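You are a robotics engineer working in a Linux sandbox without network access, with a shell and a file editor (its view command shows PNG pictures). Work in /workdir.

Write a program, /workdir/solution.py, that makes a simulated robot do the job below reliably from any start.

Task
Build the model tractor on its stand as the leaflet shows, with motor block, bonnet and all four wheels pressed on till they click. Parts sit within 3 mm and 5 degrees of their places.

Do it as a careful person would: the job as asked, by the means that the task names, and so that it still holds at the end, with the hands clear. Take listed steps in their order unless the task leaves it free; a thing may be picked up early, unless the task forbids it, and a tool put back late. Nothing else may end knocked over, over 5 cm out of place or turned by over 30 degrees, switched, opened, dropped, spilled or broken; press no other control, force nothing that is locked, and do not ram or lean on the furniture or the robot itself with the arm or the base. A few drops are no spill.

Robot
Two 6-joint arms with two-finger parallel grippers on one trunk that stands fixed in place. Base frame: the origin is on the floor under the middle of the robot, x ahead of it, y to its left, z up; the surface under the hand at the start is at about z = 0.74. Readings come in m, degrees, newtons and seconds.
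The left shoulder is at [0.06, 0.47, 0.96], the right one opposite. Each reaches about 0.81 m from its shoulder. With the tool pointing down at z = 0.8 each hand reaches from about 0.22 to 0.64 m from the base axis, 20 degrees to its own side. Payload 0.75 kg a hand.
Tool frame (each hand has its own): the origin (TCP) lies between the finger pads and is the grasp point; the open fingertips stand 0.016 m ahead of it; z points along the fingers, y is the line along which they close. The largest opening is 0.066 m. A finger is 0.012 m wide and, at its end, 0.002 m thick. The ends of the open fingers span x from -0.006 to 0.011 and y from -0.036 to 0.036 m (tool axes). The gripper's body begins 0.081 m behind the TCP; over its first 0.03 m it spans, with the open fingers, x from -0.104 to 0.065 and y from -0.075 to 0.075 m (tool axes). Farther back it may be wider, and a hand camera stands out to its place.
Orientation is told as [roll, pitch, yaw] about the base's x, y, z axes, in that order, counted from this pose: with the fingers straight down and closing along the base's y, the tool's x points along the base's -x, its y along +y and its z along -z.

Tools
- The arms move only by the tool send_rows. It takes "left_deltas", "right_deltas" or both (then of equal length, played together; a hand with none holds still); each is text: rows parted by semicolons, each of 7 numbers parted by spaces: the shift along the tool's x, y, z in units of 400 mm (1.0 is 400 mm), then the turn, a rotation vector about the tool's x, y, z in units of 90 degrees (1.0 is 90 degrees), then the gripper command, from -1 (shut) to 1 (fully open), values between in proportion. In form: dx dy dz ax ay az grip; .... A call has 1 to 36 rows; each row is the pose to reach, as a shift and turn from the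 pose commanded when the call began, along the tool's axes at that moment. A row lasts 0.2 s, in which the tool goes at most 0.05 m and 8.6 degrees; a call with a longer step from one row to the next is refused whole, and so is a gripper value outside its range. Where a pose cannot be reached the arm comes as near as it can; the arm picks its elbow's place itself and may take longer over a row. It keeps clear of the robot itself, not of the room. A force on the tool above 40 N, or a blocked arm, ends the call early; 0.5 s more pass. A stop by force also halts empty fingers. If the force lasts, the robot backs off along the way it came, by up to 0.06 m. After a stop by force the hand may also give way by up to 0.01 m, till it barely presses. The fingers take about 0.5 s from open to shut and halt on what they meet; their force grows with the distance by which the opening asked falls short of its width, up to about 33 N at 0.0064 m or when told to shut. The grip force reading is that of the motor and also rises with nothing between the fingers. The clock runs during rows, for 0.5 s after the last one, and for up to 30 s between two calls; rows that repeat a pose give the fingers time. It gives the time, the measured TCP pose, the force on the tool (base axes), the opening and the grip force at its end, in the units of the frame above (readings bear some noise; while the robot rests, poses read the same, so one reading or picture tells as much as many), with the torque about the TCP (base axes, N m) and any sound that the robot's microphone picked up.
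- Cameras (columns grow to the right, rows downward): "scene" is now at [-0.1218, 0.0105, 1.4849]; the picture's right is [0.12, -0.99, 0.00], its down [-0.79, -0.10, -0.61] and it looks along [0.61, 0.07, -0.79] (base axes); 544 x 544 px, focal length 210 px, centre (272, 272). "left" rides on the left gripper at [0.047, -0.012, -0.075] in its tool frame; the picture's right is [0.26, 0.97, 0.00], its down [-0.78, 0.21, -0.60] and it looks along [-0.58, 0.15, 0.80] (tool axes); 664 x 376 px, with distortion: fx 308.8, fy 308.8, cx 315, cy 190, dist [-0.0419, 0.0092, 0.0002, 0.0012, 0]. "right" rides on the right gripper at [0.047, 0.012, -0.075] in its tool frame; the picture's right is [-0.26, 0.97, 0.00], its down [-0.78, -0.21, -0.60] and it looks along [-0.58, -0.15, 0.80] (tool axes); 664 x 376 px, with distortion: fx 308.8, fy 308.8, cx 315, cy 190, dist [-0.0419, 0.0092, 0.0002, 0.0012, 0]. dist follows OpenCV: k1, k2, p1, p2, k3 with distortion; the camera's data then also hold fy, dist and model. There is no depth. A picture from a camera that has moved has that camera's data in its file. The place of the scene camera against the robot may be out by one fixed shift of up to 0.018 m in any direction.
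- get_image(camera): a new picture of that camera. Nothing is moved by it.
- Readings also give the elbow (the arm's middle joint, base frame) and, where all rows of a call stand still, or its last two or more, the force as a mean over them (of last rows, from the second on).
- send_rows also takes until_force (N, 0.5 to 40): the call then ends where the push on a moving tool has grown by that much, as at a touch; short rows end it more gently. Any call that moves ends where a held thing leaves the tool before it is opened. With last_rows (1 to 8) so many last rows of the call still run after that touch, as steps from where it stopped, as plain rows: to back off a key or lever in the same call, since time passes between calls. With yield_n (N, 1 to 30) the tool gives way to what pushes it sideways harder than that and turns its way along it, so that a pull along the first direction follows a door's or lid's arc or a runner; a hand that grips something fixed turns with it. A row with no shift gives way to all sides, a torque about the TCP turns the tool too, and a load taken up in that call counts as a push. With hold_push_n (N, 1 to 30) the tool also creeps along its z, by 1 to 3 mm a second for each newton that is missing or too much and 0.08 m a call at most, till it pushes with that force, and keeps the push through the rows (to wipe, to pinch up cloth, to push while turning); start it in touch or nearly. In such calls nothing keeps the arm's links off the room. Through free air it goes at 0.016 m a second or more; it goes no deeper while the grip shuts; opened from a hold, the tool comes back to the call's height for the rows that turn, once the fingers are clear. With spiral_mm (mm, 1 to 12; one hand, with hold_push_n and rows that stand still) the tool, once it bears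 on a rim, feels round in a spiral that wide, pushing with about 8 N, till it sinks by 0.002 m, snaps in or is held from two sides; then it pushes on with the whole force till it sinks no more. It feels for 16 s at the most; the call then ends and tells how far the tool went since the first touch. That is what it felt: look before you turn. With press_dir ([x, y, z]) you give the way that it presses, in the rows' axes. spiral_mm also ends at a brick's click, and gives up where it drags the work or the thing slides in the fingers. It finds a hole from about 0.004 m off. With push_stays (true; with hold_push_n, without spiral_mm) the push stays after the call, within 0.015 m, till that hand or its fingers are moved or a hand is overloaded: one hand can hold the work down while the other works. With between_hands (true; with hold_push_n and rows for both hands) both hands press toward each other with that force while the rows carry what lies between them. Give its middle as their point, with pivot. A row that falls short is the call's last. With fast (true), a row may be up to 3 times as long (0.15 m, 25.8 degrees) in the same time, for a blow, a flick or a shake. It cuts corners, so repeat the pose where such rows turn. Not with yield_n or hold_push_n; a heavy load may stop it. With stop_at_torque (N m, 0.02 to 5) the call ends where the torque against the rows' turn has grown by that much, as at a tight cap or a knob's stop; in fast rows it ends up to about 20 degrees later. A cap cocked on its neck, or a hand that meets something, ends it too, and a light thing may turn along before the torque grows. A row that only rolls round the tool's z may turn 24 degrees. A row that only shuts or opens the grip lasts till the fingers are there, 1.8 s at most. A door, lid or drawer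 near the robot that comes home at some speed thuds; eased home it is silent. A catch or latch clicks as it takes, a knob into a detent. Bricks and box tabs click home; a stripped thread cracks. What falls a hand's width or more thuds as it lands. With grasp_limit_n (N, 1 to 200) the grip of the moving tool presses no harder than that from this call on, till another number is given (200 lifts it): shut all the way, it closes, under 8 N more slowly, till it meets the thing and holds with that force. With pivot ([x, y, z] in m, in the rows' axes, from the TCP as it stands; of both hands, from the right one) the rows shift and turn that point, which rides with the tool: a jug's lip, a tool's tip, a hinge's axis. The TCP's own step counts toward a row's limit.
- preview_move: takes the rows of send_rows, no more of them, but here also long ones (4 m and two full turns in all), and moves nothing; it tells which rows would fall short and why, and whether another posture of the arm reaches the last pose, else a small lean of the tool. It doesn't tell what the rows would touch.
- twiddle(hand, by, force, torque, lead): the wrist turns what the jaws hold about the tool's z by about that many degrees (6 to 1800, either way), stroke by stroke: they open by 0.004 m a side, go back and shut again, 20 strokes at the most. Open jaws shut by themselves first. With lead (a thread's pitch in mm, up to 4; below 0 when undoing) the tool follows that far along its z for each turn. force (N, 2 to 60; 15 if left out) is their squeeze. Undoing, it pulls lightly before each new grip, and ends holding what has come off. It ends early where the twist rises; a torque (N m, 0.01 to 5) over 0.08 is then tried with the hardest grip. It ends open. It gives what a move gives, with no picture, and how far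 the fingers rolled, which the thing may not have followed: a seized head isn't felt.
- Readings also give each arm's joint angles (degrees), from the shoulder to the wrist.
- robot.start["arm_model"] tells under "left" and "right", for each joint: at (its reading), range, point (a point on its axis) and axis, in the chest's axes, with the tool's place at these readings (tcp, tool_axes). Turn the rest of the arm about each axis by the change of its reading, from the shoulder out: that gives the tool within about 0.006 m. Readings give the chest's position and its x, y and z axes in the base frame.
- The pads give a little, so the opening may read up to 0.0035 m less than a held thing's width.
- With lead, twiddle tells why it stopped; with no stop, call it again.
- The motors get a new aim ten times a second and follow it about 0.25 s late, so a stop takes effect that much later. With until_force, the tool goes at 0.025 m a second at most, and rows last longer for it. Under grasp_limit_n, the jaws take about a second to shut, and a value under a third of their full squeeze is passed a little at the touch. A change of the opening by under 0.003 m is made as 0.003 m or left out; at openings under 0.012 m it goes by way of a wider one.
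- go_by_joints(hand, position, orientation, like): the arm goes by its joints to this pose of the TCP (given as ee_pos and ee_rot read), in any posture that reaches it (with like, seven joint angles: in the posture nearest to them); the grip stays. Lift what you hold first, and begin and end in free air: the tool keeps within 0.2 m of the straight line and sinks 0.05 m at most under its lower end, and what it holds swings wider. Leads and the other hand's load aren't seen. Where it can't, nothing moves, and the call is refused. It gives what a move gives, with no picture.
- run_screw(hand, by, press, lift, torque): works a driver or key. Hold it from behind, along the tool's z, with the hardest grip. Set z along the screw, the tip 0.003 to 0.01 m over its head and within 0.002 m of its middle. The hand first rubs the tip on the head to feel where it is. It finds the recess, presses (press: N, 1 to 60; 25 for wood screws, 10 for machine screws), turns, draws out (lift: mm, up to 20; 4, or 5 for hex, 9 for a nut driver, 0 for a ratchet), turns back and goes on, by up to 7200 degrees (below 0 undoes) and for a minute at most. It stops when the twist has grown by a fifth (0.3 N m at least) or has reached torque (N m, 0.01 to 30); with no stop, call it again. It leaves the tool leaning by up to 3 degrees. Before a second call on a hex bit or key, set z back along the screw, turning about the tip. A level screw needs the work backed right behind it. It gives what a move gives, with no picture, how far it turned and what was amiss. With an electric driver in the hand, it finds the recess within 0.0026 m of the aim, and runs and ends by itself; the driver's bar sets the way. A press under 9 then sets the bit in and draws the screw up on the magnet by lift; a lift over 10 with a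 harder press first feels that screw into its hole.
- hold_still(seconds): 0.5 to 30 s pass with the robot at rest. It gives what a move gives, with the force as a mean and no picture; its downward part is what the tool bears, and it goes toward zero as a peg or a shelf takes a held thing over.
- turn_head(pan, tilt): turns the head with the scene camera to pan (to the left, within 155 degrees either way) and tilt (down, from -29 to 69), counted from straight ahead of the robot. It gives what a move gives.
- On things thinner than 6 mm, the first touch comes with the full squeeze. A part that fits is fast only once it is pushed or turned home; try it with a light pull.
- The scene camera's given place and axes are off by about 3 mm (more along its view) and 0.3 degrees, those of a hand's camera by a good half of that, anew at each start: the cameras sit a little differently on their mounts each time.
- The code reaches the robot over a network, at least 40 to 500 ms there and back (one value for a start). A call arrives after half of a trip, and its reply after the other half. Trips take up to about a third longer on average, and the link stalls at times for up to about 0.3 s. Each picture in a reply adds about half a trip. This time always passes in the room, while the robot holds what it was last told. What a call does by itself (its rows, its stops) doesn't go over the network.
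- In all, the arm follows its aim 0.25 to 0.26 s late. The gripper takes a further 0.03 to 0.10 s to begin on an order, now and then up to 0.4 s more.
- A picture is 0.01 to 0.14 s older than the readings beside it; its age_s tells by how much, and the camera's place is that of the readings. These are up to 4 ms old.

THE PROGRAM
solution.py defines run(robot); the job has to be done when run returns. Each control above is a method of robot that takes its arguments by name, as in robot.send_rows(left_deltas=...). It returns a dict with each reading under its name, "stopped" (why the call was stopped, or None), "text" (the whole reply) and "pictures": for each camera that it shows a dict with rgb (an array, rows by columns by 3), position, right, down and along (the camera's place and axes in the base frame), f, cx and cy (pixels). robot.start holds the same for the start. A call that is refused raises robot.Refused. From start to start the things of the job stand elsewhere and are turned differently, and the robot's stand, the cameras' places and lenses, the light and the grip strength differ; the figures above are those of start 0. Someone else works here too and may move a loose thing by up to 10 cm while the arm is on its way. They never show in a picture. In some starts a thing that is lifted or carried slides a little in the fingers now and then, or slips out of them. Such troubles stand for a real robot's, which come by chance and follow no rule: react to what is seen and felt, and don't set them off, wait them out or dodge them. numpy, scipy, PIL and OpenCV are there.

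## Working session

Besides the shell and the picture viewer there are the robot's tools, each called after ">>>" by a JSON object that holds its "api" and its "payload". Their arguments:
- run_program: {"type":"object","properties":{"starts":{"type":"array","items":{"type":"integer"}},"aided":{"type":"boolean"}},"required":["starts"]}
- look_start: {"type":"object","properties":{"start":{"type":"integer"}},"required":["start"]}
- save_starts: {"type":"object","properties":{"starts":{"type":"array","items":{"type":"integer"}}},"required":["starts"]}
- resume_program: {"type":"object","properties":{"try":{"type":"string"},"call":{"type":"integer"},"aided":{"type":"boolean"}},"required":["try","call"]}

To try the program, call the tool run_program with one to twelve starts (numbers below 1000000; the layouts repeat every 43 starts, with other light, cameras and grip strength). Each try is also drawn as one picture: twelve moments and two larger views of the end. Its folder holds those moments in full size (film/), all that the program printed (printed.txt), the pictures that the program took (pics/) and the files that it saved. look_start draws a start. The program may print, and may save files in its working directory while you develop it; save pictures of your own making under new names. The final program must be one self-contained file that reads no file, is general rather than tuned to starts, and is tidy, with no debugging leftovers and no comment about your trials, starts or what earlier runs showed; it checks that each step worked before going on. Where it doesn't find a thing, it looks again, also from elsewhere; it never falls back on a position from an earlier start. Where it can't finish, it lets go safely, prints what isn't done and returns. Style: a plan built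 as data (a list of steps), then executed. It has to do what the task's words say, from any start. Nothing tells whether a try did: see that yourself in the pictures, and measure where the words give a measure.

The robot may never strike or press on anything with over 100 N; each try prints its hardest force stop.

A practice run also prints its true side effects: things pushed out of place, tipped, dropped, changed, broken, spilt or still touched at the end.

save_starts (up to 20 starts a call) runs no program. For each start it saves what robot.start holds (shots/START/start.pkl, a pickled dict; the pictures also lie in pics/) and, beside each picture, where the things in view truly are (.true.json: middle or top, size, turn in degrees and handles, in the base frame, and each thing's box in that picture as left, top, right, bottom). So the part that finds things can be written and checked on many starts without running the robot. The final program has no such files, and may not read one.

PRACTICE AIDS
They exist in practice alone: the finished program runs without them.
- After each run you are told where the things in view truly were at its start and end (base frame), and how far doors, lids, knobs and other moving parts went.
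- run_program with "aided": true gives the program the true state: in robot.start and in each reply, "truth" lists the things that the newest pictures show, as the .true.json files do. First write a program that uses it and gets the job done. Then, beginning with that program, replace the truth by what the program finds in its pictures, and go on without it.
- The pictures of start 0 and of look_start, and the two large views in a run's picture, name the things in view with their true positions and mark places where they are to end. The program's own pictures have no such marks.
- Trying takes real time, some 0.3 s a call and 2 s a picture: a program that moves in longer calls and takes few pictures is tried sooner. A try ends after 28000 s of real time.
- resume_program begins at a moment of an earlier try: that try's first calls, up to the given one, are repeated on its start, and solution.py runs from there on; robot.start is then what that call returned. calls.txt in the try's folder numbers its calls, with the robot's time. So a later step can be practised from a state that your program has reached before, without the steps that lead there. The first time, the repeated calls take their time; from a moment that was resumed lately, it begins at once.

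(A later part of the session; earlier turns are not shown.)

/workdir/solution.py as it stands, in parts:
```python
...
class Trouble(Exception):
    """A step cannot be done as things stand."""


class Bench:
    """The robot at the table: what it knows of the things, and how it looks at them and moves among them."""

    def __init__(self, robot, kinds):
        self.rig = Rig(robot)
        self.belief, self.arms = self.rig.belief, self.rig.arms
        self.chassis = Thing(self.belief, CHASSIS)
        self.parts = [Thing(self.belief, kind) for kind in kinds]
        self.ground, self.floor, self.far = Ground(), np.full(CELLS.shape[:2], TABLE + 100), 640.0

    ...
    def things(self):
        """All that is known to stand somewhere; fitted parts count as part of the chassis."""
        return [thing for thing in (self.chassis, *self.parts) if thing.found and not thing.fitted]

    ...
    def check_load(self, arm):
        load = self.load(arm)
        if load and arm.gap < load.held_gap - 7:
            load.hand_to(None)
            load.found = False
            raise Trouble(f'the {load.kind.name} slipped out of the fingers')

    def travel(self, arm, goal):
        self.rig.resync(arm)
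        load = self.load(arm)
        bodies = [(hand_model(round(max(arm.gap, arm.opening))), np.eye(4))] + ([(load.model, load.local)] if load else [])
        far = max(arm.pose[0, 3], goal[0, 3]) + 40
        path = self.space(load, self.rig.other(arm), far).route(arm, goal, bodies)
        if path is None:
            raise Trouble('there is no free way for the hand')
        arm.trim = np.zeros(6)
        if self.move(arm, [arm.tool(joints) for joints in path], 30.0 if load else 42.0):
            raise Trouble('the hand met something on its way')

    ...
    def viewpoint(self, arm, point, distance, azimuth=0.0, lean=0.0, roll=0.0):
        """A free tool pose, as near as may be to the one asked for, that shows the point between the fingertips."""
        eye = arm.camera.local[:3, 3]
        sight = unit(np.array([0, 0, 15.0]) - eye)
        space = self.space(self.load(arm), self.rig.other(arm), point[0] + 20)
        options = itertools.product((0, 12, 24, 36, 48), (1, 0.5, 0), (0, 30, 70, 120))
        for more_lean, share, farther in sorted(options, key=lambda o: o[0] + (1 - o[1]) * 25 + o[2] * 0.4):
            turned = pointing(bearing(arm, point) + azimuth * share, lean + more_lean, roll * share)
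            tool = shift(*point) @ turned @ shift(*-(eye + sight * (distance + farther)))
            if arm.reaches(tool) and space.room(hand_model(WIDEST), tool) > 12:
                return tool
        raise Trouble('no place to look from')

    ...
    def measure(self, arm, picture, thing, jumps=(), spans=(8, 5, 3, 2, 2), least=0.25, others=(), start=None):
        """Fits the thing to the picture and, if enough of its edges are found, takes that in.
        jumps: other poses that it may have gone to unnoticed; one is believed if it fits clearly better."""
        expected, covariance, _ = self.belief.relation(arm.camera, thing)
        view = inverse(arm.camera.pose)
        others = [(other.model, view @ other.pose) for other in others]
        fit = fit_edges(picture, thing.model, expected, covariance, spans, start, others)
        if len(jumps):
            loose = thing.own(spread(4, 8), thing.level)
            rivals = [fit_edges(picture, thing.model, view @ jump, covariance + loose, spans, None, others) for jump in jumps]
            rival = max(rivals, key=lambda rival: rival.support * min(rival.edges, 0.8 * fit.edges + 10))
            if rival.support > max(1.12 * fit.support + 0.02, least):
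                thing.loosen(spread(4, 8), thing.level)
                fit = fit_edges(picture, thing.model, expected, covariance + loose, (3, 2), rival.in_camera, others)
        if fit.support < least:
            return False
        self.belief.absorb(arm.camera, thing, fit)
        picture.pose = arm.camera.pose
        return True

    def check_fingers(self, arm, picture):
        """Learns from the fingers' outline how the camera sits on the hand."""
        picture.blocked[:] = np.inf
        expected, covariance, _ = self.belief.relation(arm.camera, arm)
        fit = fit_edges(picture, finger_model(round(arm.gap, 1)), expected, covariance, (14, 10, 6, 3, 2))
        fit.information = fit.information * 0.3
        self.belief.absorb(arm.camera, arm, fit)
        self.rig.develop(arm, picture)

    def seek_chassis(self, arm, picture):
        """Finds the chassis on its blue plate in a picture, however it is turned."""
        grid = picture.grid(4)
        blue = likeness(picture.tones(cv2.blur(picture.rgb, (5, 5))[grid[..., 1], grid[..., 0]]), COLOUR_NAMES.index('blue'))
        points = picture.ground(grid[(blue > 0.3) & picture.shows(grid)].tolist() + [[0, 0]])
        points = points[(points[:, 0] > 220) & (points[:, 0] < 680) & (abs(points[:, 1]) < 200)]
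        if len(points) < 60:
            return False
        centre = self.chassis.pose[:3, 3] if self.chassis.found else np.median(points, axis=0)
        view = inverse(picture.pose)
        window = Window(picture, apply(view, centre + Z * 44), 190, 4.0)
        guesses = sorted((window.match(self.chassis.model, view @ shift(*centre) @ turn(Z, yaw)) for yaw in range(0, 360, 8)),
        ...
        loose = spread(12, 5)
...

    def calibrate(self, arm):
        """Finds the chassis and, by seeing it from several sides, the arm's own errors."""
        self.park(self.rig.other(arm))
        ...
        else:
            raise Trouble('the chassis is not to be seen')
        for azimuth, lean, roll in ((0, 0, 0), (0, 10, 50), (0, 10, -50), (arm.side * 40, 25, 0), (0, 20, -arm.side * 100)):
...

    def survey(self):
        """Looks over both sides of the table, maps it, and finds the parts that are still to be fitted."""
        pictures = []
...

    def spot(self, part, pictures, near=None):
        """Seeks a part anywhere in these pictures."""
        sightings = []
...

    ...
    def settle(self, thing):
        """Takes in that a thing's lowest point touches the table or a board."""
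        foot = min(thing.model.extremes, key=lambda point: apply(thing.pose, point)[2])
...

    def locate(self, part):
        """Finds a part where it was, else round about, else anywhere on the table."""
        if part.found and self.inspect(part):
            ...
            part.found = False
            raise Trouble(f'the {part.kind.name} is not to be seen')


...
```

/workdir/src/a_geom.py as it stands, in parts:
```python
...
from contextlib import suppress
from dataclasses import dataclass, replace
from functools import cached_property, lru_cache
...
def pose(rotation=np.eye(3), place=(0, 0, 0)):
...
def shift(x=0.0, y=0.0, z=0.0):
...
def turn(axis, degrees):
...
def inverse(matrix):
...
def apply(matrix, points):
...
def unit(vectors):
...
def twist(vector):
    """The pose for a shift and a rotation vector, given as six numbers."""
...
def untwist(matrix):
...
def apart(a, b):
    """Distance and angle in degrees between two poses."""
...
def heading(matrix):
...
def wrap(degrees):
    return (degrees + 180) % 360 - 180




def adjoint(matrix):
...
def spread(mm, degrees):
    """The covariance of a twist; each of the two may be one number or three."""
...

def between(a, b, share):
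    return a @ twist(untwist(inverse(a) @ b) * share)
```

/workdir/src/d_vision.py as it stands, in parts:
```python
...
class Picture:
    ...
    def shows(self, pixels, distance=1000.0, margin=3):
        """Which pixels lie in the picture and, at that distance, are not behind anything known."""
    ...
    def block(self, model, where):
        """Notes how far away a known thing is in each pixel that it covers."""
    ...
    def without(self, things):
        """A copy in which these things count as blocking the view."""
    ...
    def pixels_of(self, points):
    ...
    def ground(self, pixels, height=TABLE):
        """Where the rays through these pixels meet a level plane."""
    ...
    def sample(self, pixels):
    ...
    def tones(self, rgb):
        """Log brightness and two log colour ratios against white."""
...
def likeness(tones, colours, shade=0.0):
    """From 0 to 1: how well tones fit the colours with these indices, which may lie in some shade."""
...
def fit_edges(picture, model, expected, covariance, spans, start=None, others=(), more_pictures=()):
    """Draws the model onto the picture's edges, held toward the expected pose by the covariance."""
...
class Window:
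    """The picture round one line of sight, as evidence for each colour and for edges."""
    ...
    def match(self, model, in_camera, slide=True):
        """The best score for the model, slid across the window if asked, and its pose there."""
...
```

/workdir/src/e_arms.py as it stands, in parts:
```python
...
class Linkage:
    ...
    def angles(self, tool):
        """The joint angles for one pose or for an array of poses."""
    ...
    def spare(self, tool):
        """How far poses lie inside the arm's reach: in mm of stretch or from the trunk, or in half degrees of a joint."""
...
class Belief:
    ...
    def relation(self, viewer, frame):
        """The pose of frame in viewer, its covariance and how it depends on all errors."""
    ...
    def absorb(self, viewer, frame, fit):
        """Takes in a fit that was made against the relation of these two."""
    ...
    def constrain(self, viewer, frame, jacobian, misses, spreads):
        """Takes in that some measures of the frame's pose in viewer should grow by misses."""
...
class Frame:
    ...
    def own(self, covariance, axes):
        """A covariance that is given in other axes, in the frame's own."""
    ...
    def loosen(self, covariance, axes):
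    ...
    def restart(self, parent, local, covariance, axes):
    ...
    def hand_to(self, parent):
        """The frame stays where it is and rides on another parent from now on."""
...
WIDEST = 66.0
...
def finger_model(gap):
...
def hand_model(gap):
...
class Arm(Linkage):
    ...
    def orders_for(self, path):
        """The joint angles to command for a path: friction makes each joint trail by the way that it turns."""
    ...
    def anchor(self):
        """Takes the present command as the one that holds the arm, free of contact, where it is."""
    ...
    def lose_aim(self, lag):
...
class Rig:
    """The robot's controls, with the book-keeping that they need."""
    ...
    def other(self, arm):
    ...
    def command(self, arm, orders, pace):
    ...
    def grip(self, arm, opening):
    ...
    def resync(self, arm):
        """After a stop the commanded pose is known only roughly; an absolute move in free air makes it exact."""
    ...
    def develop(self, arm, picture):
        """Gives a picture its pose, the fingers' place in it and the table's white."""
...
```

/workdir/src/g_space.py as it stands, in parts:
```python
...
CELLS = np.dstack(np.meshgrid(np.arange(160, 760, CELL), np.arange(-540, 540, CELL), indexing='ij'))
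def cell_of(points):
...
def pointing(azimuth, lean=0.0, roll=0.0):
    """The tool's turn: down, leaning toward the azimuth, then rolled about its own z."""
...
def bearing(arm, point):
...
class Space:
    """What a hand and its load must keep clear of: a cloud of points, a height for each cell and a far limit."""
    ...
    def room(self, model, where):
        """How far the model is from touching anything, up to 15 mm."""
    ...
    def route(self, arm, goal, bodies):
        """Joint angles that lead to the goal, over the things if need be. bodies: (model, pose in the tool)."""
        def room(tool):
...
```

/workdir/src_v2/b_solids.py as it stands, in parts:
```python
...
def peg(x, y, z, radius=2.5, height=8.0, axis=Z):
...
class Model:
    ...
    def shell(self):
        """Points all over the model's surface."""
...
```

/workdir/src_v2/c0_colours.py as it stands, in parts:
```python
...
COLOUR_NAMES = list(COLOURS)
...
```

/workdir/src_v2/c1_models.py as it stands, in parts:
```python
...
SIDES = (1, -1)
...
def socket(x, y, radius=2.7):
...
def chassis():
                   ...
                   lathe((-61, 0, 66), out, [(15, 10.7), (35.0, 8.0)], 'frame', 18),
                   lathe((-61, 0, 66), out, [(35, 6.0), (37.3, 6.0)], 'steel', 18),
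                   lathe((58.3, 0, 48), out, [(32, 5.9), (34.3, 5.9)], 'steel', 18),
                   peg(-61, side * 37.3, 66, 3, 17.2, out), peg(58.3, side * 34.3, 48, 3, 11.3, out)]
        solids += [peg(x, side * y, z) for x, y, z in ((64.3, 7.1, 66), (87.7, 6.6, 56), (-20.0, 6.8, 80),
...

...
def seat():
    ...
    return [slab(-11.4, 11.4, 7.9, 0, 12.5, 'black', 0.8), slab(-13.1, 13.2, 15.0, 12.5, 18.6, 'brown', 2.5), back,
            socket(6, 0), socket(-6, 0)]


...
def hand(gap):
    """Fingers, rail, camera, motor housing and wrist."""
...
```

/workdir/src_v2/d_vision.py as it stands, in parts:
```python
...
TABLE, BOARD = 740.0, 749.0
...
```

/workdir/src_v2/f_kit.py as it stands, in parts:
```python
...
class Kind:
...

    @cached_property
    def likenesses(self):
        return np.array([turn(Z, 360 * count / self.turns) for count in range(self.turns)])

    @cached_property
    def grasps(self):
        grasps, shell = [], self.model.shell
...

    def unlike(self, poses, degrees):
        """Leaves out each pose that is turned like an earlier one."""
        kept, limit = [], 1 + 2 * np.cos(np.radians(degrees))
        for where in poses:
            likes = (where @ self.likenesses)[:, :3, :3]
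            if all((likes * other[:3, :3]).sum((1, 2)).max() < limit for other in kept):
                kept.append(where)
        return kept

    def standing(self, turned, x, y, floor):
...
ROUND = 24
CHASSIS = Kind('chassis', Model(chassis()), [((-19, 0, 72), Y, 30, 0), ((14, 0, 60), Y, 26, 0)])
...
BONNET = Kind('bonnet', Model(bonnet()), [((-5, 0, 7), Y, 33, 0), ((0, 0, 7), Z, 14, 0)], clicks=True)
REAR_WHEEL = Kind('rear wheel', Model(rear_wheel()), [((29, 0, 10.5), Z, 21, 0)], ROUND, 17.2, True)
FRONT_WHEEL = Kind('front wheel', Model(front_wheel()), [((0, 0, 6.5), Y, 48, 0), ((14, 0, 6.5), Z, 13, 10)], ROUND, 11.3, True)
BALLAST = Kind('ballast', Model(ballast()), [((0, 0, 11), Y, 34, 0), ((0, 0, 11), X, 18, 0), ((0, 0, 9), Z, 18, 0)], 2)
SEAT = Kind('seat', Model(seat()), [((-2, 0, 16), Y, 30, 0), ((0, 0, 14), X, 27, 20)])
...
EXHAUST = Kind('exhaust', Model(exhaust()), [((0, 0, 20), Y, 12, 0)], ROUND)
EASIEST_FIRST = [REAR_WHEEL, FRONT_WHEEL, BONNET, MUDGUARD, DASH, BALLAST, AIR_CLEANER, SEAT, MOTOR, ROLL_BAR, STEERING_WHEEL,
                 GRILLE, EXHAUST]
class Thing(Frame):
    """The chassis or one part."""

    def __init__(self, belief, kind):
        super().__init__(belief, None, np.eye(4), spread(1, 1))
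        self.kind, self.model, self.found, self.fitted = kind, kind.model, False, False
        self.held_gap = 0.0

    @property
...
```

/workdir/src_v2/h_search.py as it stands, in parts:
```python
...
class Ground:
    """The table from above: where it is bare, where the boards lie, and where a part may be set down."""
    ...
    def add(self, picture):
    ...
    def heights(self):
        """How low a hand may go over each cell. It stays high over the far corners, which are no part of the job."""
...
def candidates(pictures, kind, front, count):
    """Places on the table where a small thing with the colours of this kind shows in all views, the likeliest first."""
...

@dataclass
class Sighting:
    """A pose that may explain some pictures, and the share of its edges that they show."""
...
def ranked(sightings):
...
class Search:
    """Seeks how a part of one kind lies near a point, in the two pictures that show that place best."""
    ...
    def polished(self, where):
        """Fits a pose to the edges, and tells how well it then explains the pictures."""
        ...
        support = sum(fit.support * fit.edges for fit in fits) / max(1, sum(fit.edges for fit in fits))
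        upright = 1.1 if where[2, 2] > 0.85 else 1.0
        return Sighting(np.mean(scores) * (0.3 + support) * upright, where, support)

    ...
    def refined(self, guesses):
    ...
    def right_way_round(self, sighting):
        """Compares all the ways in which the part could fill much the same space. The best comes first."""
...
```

```bash
cd /workdir && python3 - <<'E'
import re
def sub(f,a,b,n=1):
    s=open(f).read(); assert s.count(a)>=1,(f,a); open(f,'w').write(s.replace(a,b) if n==0 else s.replace(a,b,n))
sub('src/a_geom.py','''    return (degrees + 180) % 360 - 180



''','''    return (degrees + 180) % 360 - 180

''')
sub('src/a_geom.py','''

def between(a, b, share):
    return a @ twist(untwist(inverse(a) @ b) * share)
''','''

def circle(radius, count, laps=1):
    """Points round the z axis."""
    phases = np.arange(count) * 2 * np.pi * laps / count
    return np.c_[np.cos(phases), np.sin(phases), np.zeros(count)] * np.reshape(radius, (-1, 1))
''')
sub('src/a_geom.py','from dataclasses import dataclass, replace','from dataclasses import dataclass, replace')
# models
sub('src/c1_models.py','peg(-61, side * 37.3, 66, 3, 17.2, out), peg(58.3, side * 34.3, 48, 3, 11.3, out)','peg(-61, side * 38.0, 66, 3, 16.5, out), peg(58.3, side * 36.0, 48, 3, 9.6, out)')
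sub('src/c1_models.py','[(35, 6.0), (37.3, 6.0)]','[(35, 6.0), (37.6, 6.0)]')
sub('src/c1_models.py','[(32, 5.9), (34.3, 5.9)]','[(32, 5.9), (35.0, 5.9)]')
sub('src/c1_models.py',''', back,
            socket(6, 0), socket(-6, 0)]''',', back]')
sub('src/f_kit.py','ROUND, 17.2, True','ROUND, 16.5, True')
sub('src/f_kit.py','ROUND, 11.3, True','ROUND, 9.6, True')
sub('src/f_kit.py','[((0, 0, 11), Y, 34, 0), ((0, 0, 11), X, 18, 0)','[((0, 0, 11), Y, 34, 0), ((4, 0, 11), Y, 34, 6), ((0, 0, 11), X, 18, 0)')
sub('src/f_kit.py','''    @cached_property
    def centre_of_mass(self):''','''    @cached_property
    def sockets(self):
        return self.model.middles[self.model.middles[:, 2] < 0][-2 if self.turns < ROUND else -1:]

    @cached_property
    def centre_of_mass(self):''')
sub('src/f_kit.py','''        self.kind, self.model, self.found, self.fitted = kind, kind.model, False, False
        self.held_gap = 0.0
''','''        self.kind, self.model, self.found = kind, kind.model, False
        self.place = self.source = None
        self.held_gap, self.failures = 0.0, 0
''')
sub('src/f_kit.py','"""The chassis or one part."""','"""The chassis or one part. place: where on the chassis it has been fitted. source: where it was picked up."""')
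sub('src/h_search.py','''@dataclass
class Sighting:''','''def socket_evidence(picture, kind, where):
    """From -1 to 1: whether the sockets that should face the camera show as dark spots."""
    facing = -unit(apply(inverse(where), picture.pose[:3, 3]))[2]
    if facing < 0.3 or not len(kind.sockets):
        return 0.0

    def brightness(points, percentile):
        return np.percentile(picture.sample(picture.pixels_of(apply(where, points))[None]).mean(2), percentile) + 10

    contrasts = [np.log(brightness(middle + circle(5.5, 16), 50) / brightness(middle + circle(1.3, 8), 30))
                 for middle in kind.sockets]
    return facing * np.clip(np.mean(contrasts) / 0.3 - 1, -1, 1)


@dataclass
class Sighting:''')
sub('src/h_search.py','''        upright = 1.1 if where[2, 2] > 0.85 else 1.0
        return Sighting(np.mean(scores) * (0.3 + support) * upright, where, support)''','''        sockets = sum(socket_evidence(picture, self.kind, picture.pose @ fit.in_camera) for picture, fit in zip(self.pictures, fits))
        upright = 1.1 if where[2, 2] > 0.85 else 1.0
        return Sighting(np.mean(scores) * (0.3 + support) * upright * (1 + 0.2 * sockets), where, support)''')
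E
cat > src/i_skills.py <<'E'


# ---------------------------------------------------------------- looking and moving

WIDE_SEARCH = (14, 10, 8, 5, 3, 2, 2)


class Trouble(Exception):
    """A step cannot be done as things stand."""


class Bench:
    """The robot at the table: what it knows of the things, and how it looks at them and moves among them."""

    def __init__(self, robot, kinds):
        self.rig = Rig(robot)
        self.belief, self.arms = self.rig.belief, self.rig.arms
        self.chassis = Thing(self.belief, CHASSIS)
        self.parts = [Thing(self.belief, kind) for kind in kinds]
        self.ground, self.floor, self.far = Ground(), np.full(CELLS.shape[:2], TABLE + 100), 640.0

    @property
    def things(self):
        """All that is known to stand somewhere; fitted parts count as part of the chassis."""
        return [thing for thing in (self.chassis, *self.parts) if thing.found and thing.place is None]

    def load(self, arm):
        return next((thing for thing in self.things if thing.parent is arm), None)

    def space(self, without, hand=None, far=0.0):
        clouds = [apply(thing.pose, thing.model.shell) for thing in self.things if thing is not without]
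        if hand:
            clouds.append(apply(hand.pose, hand_model(round(hand.gap)).shell[::3]))
        return Space(clouds, self.floor, max(far, self.far))

    def drive(self, arm, orders, pace):
        """Commands joint angles, and notices when the hand loses its load. True if the motion was stopped."""
        stopped, load = self.rig.command(arm, orders, pace), self.load(arm)
        if load and arm.gap < load.held_gap - 7:
            load.hand_to(None)
            load.found = False
            raise Trouble(f'the {load.kind.name} slipped out of the fingers')
        return stopped

    def move(self, arm, path, pace):
        return self.drive(arm, arm.orders_for([arm.angles(tool) for tool in path]), pace)

    def creep(self, arm, goal):
        """A short leg through free air. The next one counts from where the hand has truly come to rest."""
        if not self.move(arm, [goal], 6.0) and apart(arm.pose, goal)[0] < 6:
            arm.anchor()

    def travel(self, arm, goal):
        self.rig.resync(arm)
        load = self.load(arm)
        bodies = [(hand_model(round(max(arm.gap, arm.opening))), np.eye(4))] + ([(load.model, load.local)] if load else [])
        path = self.space(load, self.rig.other(arm), max(arm.pose[0, 3], goal[0, 3]) + 40).route(arm, goal, bodies)
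        if path is None:
            raise Trouble('there is no free way for the hand')
        arm.trim = np.zeros(6)
        if self.drive(arm, arm.orders_for(path), 30.0 if load else 42.0) or apart(arm.pose, goal)[0] > 16:
            arm.lose_aim(arm.lag)
            raise Trouble('the hand was held up on its way')
        arm.anchor()

    def park(self, arm):
        home = shift(300, arm.side * 360, 1020) @ pointing(-arm.side * 20)
        if apart(arm.pose, home)[0] > 40:
            self.travel(arm, home)

    def viewpoint(self, arm, point, distance, azimuth=0.0, lean=0.0, roll=0.0):
        """A free tool pose, as near as may be to the one asked for, that shows the point between the fingertips."""
        eye = arm.camera.local[:3, 3]
        sight = unit(np.array([0, 0, 15.0]) - eye)
        space = self.space(self.load(arm), self.rig.other(arm), point[0] + 20)
        options = itertools.product((0, 12, 24, 36, 48), (1, 0.75, 0.5, 0), (0, 30, 70, 120))
        for more_lean, share, farther in sorted(options, key=lambda o: o[0] + (1 - o[1]) * 35 + o[2] * 0.4):
            turned = pointing(bearing(arm, point) + azimuth * share, lean + more_lean, roll * share)
            tool = shift(*point) @ turned @ shift(*-(eye + sight * (distance + farther)))
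            if arm.spare(tool) > 4 and space.room(hand_model(WIDEST), tool) > 12:
                return tool
        raise Trouble('there is no place to look from')

    def look(self, arm, point, distance, **direction):
        viewpoint = self.viewpoint(arm, np.array(point, float), distance, **direction)
        if arm.opening < WIDEST:
            self.rig.grip(arm, WIDEST)
        self.travel(arm, viewpoint)
        return self.rig.picture(arm)

    def measure(self, arm, picture, thing, jumps=(), spans=(8, 5, 3, 2, 2), least=0.25, others=(), start=None):
        """Fits the thing to the picture and, if enough of its edges are found, takes that in.
        jumps: other poses that it may have gone to unnoticed; one is believed if it fits clearly better."""
        expected, covariance, _ = self.belief.relation(arm.camera, thing)
        view = inverse(arm.camera.pose)
        others = [(other.model, view @ other.pose) for other in others]
        fit = fit_edges(picture, thing.model, expected, covariance, spans, start, others)
        if len(jumps):
            loose = thing.own(spread(4, 8), thing.level)
            rivals = [fit_edges(picture, thing.model, view @ jump, covariance + loose, spans, None, others) for jump in jumps]
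            rival = max(rivals, key=lambda rival: rival.support * min(rival.edges, 0.8 * fit.edges + 10))
            if rival.support > max(1.12 * fit.support + 0.02, least):
                thing.loosen(spread(4, 8), thing.level)
                fit = fit_edges(picture, thing.model, expected, covariance + loose, (3, 2), rival.in_camera, others)
        if fit.support < least:
            return False
        self.belief.absorb(arm.camera, thing, fit)
        picture.pose = arm.camera.pose
        return True

    def check_fingers(self, arm, picture):
        """Learns from the fingers' outline how the camera sits on the hand."""
        picture.blocked[:] = np.inf
        expected, covariance, _ = self.belief.relation(arm.camera, arm)
        fit = fit_edges(picture, finger_model(round(arm.gap, 1)), expected, covariance, (14, 10, 6, 3, 2))
        fit.information = fit.information * 0.3
        self.belief.absorb(arm.camera, arm, fit)
        self.rig.develop(arm, picture)

    def level_chassis(self, where, mm, degrees):
        """Starts afresh from the knowledge that the stand is flat on the table, near this pose."""
        where = shift(*where[:2, 3], TABLE) @ turn(Z, heading(where))
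        self.chassis.restart(None, where, spread((mm, mm, 0.4), (0.05, 0.05, degrees)), where)

    def seek_chassis(self, arm, picture):
        """Finds the chassis on its blue plate in a picture, however it is turned."""
        chassis, grid = self.chassis, picture.grid(4)
        blue = likeness(picture.tones(cv2.blur(picture.rgb, (5, 5))[grid[..., 1], grid[..., 0]]), COLOUR_NAMES.index('blue'))
        points = picture.ground(grid[(blue > 0.3) & picture.shows(grid)].tolist() + [[0, 0]])
        points = points[(points[:, 0] > 220) & (points[:, 0] < 680) & (abs(points[:, 1]) < 200)]
        if len(points) < 60:
            return False
        centre = chassis.pose[:3, 3] if chassis.found else np.median(points, axis=0)
        yaws = heading(chassis.pose) + np.arange(-32, 33, 8) if chassis.found else range(0, 360, 8)
        view = inverse(picture.pose)
        window = Window(picture, apply(view, centre + Z * 44), 190, 4.0)
        guesses = sorted((window.match(chassis.model, view @ shift(*centre) @ turn(Z, yaw)) for yaw in yaws),
                         key=lambda guess: -guess[0])
        fits = [fit_edges(picture, chassis.model, guess, spread(12, 5), (14, 12, *WIDE_SEARCH[1:])) for _, guess in guesses[:5]]
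        best = max(fits, key=lambda fit: fit.support)
        if not chassis.found:
            self.level_chassis(picture.pose @ best.in_camera, 40, 10)
        seen = best.edges > 200 and self.measure(arm, picture, chassis, (), (4, 3, 2, 2), 0.3, start=best.in_camera)
        chassis.found |= seen
        return seen

    def calibrate(self, arm):
        """Finds the chassis and, by seeing it from several sides, the arm's own errors."""
        self.park(self.rig.other(arm))
        for point in ((450, 0), (380, 0), (520, 0), (450, 60), (450, -60)):
            picture = self.look(arm, self.chassis.middle if self.chassis.found else (*point, 770), 290, azimuth=arm.side * 20)
            self.check_fingers(arm, picture)
            if self.seek_chassis(arm, picture):
                break
        else:
            raise Trouble('the chassis is not to be seen')
        for azimuth, lean, roll in ((0, 0, 0), (0, 10, 50), (0, 10, -50), (arm.side * 40, 25, 0), (0, 20, -arm.side * 100)):
            picture = self.look(arm, self.chassis.middle, 200, azimuth=azimuth, lean=lean, roll=roll)
            if not self.measure(arm, picture, self.chassis, spans=WIDE_SEARCH, least=0.35):
                self.seek_chassis(arm, picture)

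    def refind_chassis(self, arms):
        """Measures the chassis anew after it may have been shifted."""
        self.level_chassis(self.chassis.pose, 15, 6)
        for arm in arms:
            self.park(self.rig.other(arm))
            views = ({}, {'lean': 15, 'roll': 50}, {'lean': 15, 'roll': -50})
            if not any(self.seek_chassis(arm, self.look(arm, self.chassis.middle, 220, **view)) for view in views):
                raise Trouble('the chassis is not to be seen')

    def survey(self):
        """Looks over both sides of the table, maps it, and finds the parts that are still to be fitted."""
        pictures = []
        for arm in self.arms[::-1]:
            self.park(self.rig.other(arm))
            for x, y in ((370, 90), (470, 170), (610, 160), (600, 340), (460, 370), (310, 400), (300, 230)):
                pictures.append(self.look(arm, (x, arm.side * y, BOARD), 270).without(self.things))
                self.ground.add(pictures[-1])
        self.floor, self.far = self.ground.heights(), self.ground.front + 385
        for part in sorted(self.parts, key=lambda part: EASIEST_FIRST.index(part.kind)):
            if not part.found and self.spot(part, pictures):
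                for picture in pictures:
                    picture.block(part.model, part.pose)

    def spot(self, part, pictures, near=None):
        """Seeks a part anywhere in these pictures."""
        sightings = []
        for point in candidates(pictures, part.kind, self.ground.front, 9):
            search = Search(pictures, part.kind, point)
            if search.pictures and (near is None or np.linalg.norm((point - near)[:2]) < 160):
                sightings = ranked(sightings + [search.refined(search.guesses(2))])
                if sightings[0].support > 0.36:
                    break
        part.found = bool(sightings) and sightings[0].support > 0.2
        if part.found:
            part.restart(None, sightings[0].pose, spread(4, 6), sightings[0].pose)
        return part.found

    def nearer_arm(self, point):
        return min(self.arms, key=lambda arm: np.linalg.norm(arm.shoulder - point))

    def close_search(self, arm, part, views):
        others = [thing for thing in self.things if thing is not part]
        pictures = [self.look(arm, part.middle, 135 + part.model.reach, **view).without(others) for view in views]
        search = Search(pictures, part.kind, part.middle)
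        return search if len(search.pictures) == len(views) else None, pictures[-1]

    def inspect(self, part):
        """Makes sure from close pictures how a part lies. False if it is not where it was last seen."""
        arm = self.nearer_arm(part.middle)
        self.park(self.rig.other(arm))
        azimuths, leans = np.array([40.0, -25.0]) * arm.side * (-1) ** part.failures, (18, 3)
        if part.kind in WHEELS:
            along = np.degrees(np.arctan2(part.pose[1, 2], part.pose[0, 2])) - bearing(arm, part.middle)
            azimuths, leans = np.clip(wrap(along + np.array([0, 180])), -70, 70), (15, 15)
        search, picture = self.close_search(arm, part, [{'azimuth': a, 'lean': b} for a, b in zip(azimuths, leans)])
        ways = search.right_way_round(search.refined([Sighting(0, part.pose), *search.guesses(5)])) if search else []
        if not ways or ways[0].support < 0.22:
            return False
        ways = [way for way in ways if way.score > 0.85 * ways[0].score]
        if len(ways) > 1:
            search, picture = self.close_search(arm, part, [{'lean': 5, 'roll': side * 125} for side in SIDES])
            if search:
                again = [search.polished(way.pose) for way in ways]
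                ways = ranked(replace(new, score=old.score + new.score) for old, new in zip(ways, again))
        best = ways[0].pose
        if len(ways) > 1 and part.failures % 2 and part.kind.alike(best, part.pose, 30):
            best = ways[1].pose
        part.restart(arm.camera, inverse(arm.camera.pose) @ best, spread(1.2, 1.5), best @ shift(*part.model.middle))
        part.hand_to(None)
        self.measure(arm, picture, part, spans=(3, 2, 2), least=0.2)
        self.settle(part)
        return True

    def settle(self, thing):
        """Takes in that a thing's lowest point touches the table or a board."""
        foot = min(thing.model.extremes, key=lambda point: apply(thing.pose, point)[2])
        at, up = apply(thing.pose, foot), thing.pose[2, :3]
        levels = {min(BOARD, self.floor[cell_of(at + step * 9)]) for step in (X, -X, Y, -Y)}
        miss = min((level - at[2] for level in levels), key=abs)
        if abs(miss) < 6:
            self.belief.constrain(None, thing, [np.r_[up, np.cross(foot, up)]], [miss], [0.8])

    def locate(self, part):
        """Finds a part where it was, else round about, else anywhere on the table."""
        if part.found and self.inspect(part):
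            return
        point, part.found = np.r_[part.middle[:2], BOARD], False
        if np.linalg.norm(point[:2]) > 100:
            arm = self.nearer_arm(point)
            self.park(self.rig.other(arm))
            pictures = [self.look(arm, point + step, 280).without(self.things) for step in circle(65, 4)]
            if self.spot(part, pictures, point) and self.inspect(part):
                return
        part.found = False
        self.survey()
        if not (part.found and self.inspect(part)):
            part.found = False
            raise Trouble(f'the {part.kind.name} is not to be seen')
E
python3 - <<'E'
def sub(f,a,b,n=1):
    s=open(f).read(); assert s.count(a)>=1,(f,a); open(f,'w').write(s.replace(a,b) if n==0 else s.replace(a,b,n))
sub('/workdir/src/f_kit.py','''    def unlike(self, poses, degrees):
        """Leaves out each pose that is turned like an earlier one."""
        kept, limit = [], 1 + 2 * np.cos(np.radians(degrees))
        for where in poses:
            likes = (where @ self.likenesses)[:, :3, :3]
            if all((likes * other[:3, :3]).sum((1, 2)).max() < limit for other in kept):
                kept.append(where)
        return kept
''','''    def alike(self, where, others, degrees):
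        """Whether the part at this pose is turned much as at another one, or at one of several."""
        traces = np.einsum('aij,bij->ab', (where @ self.likenesses)[:, :3, :3], np.reshape(others, (-1, 4, 4))[:, :3, :3])
        return traces.max(initial=-1) >= 1 + 2 * np.cos(np.radians(degrees))

    def unlike(self, poses, degrees):
        """Leaves out each pose that is turned like an earlier one."""
        kept = []
        for where in poses:
            if not self.alike(where, kept, degrees):
                kept.append(where)
        return kept
''')
sub('/workdir/src/f_kit.py','EASIEST_FIRST = [','WHEELS = REAR_WHEEL, FRONT_WHEEL\nEASIEST_FIRST = [')
E
```

```text
(no output)
```

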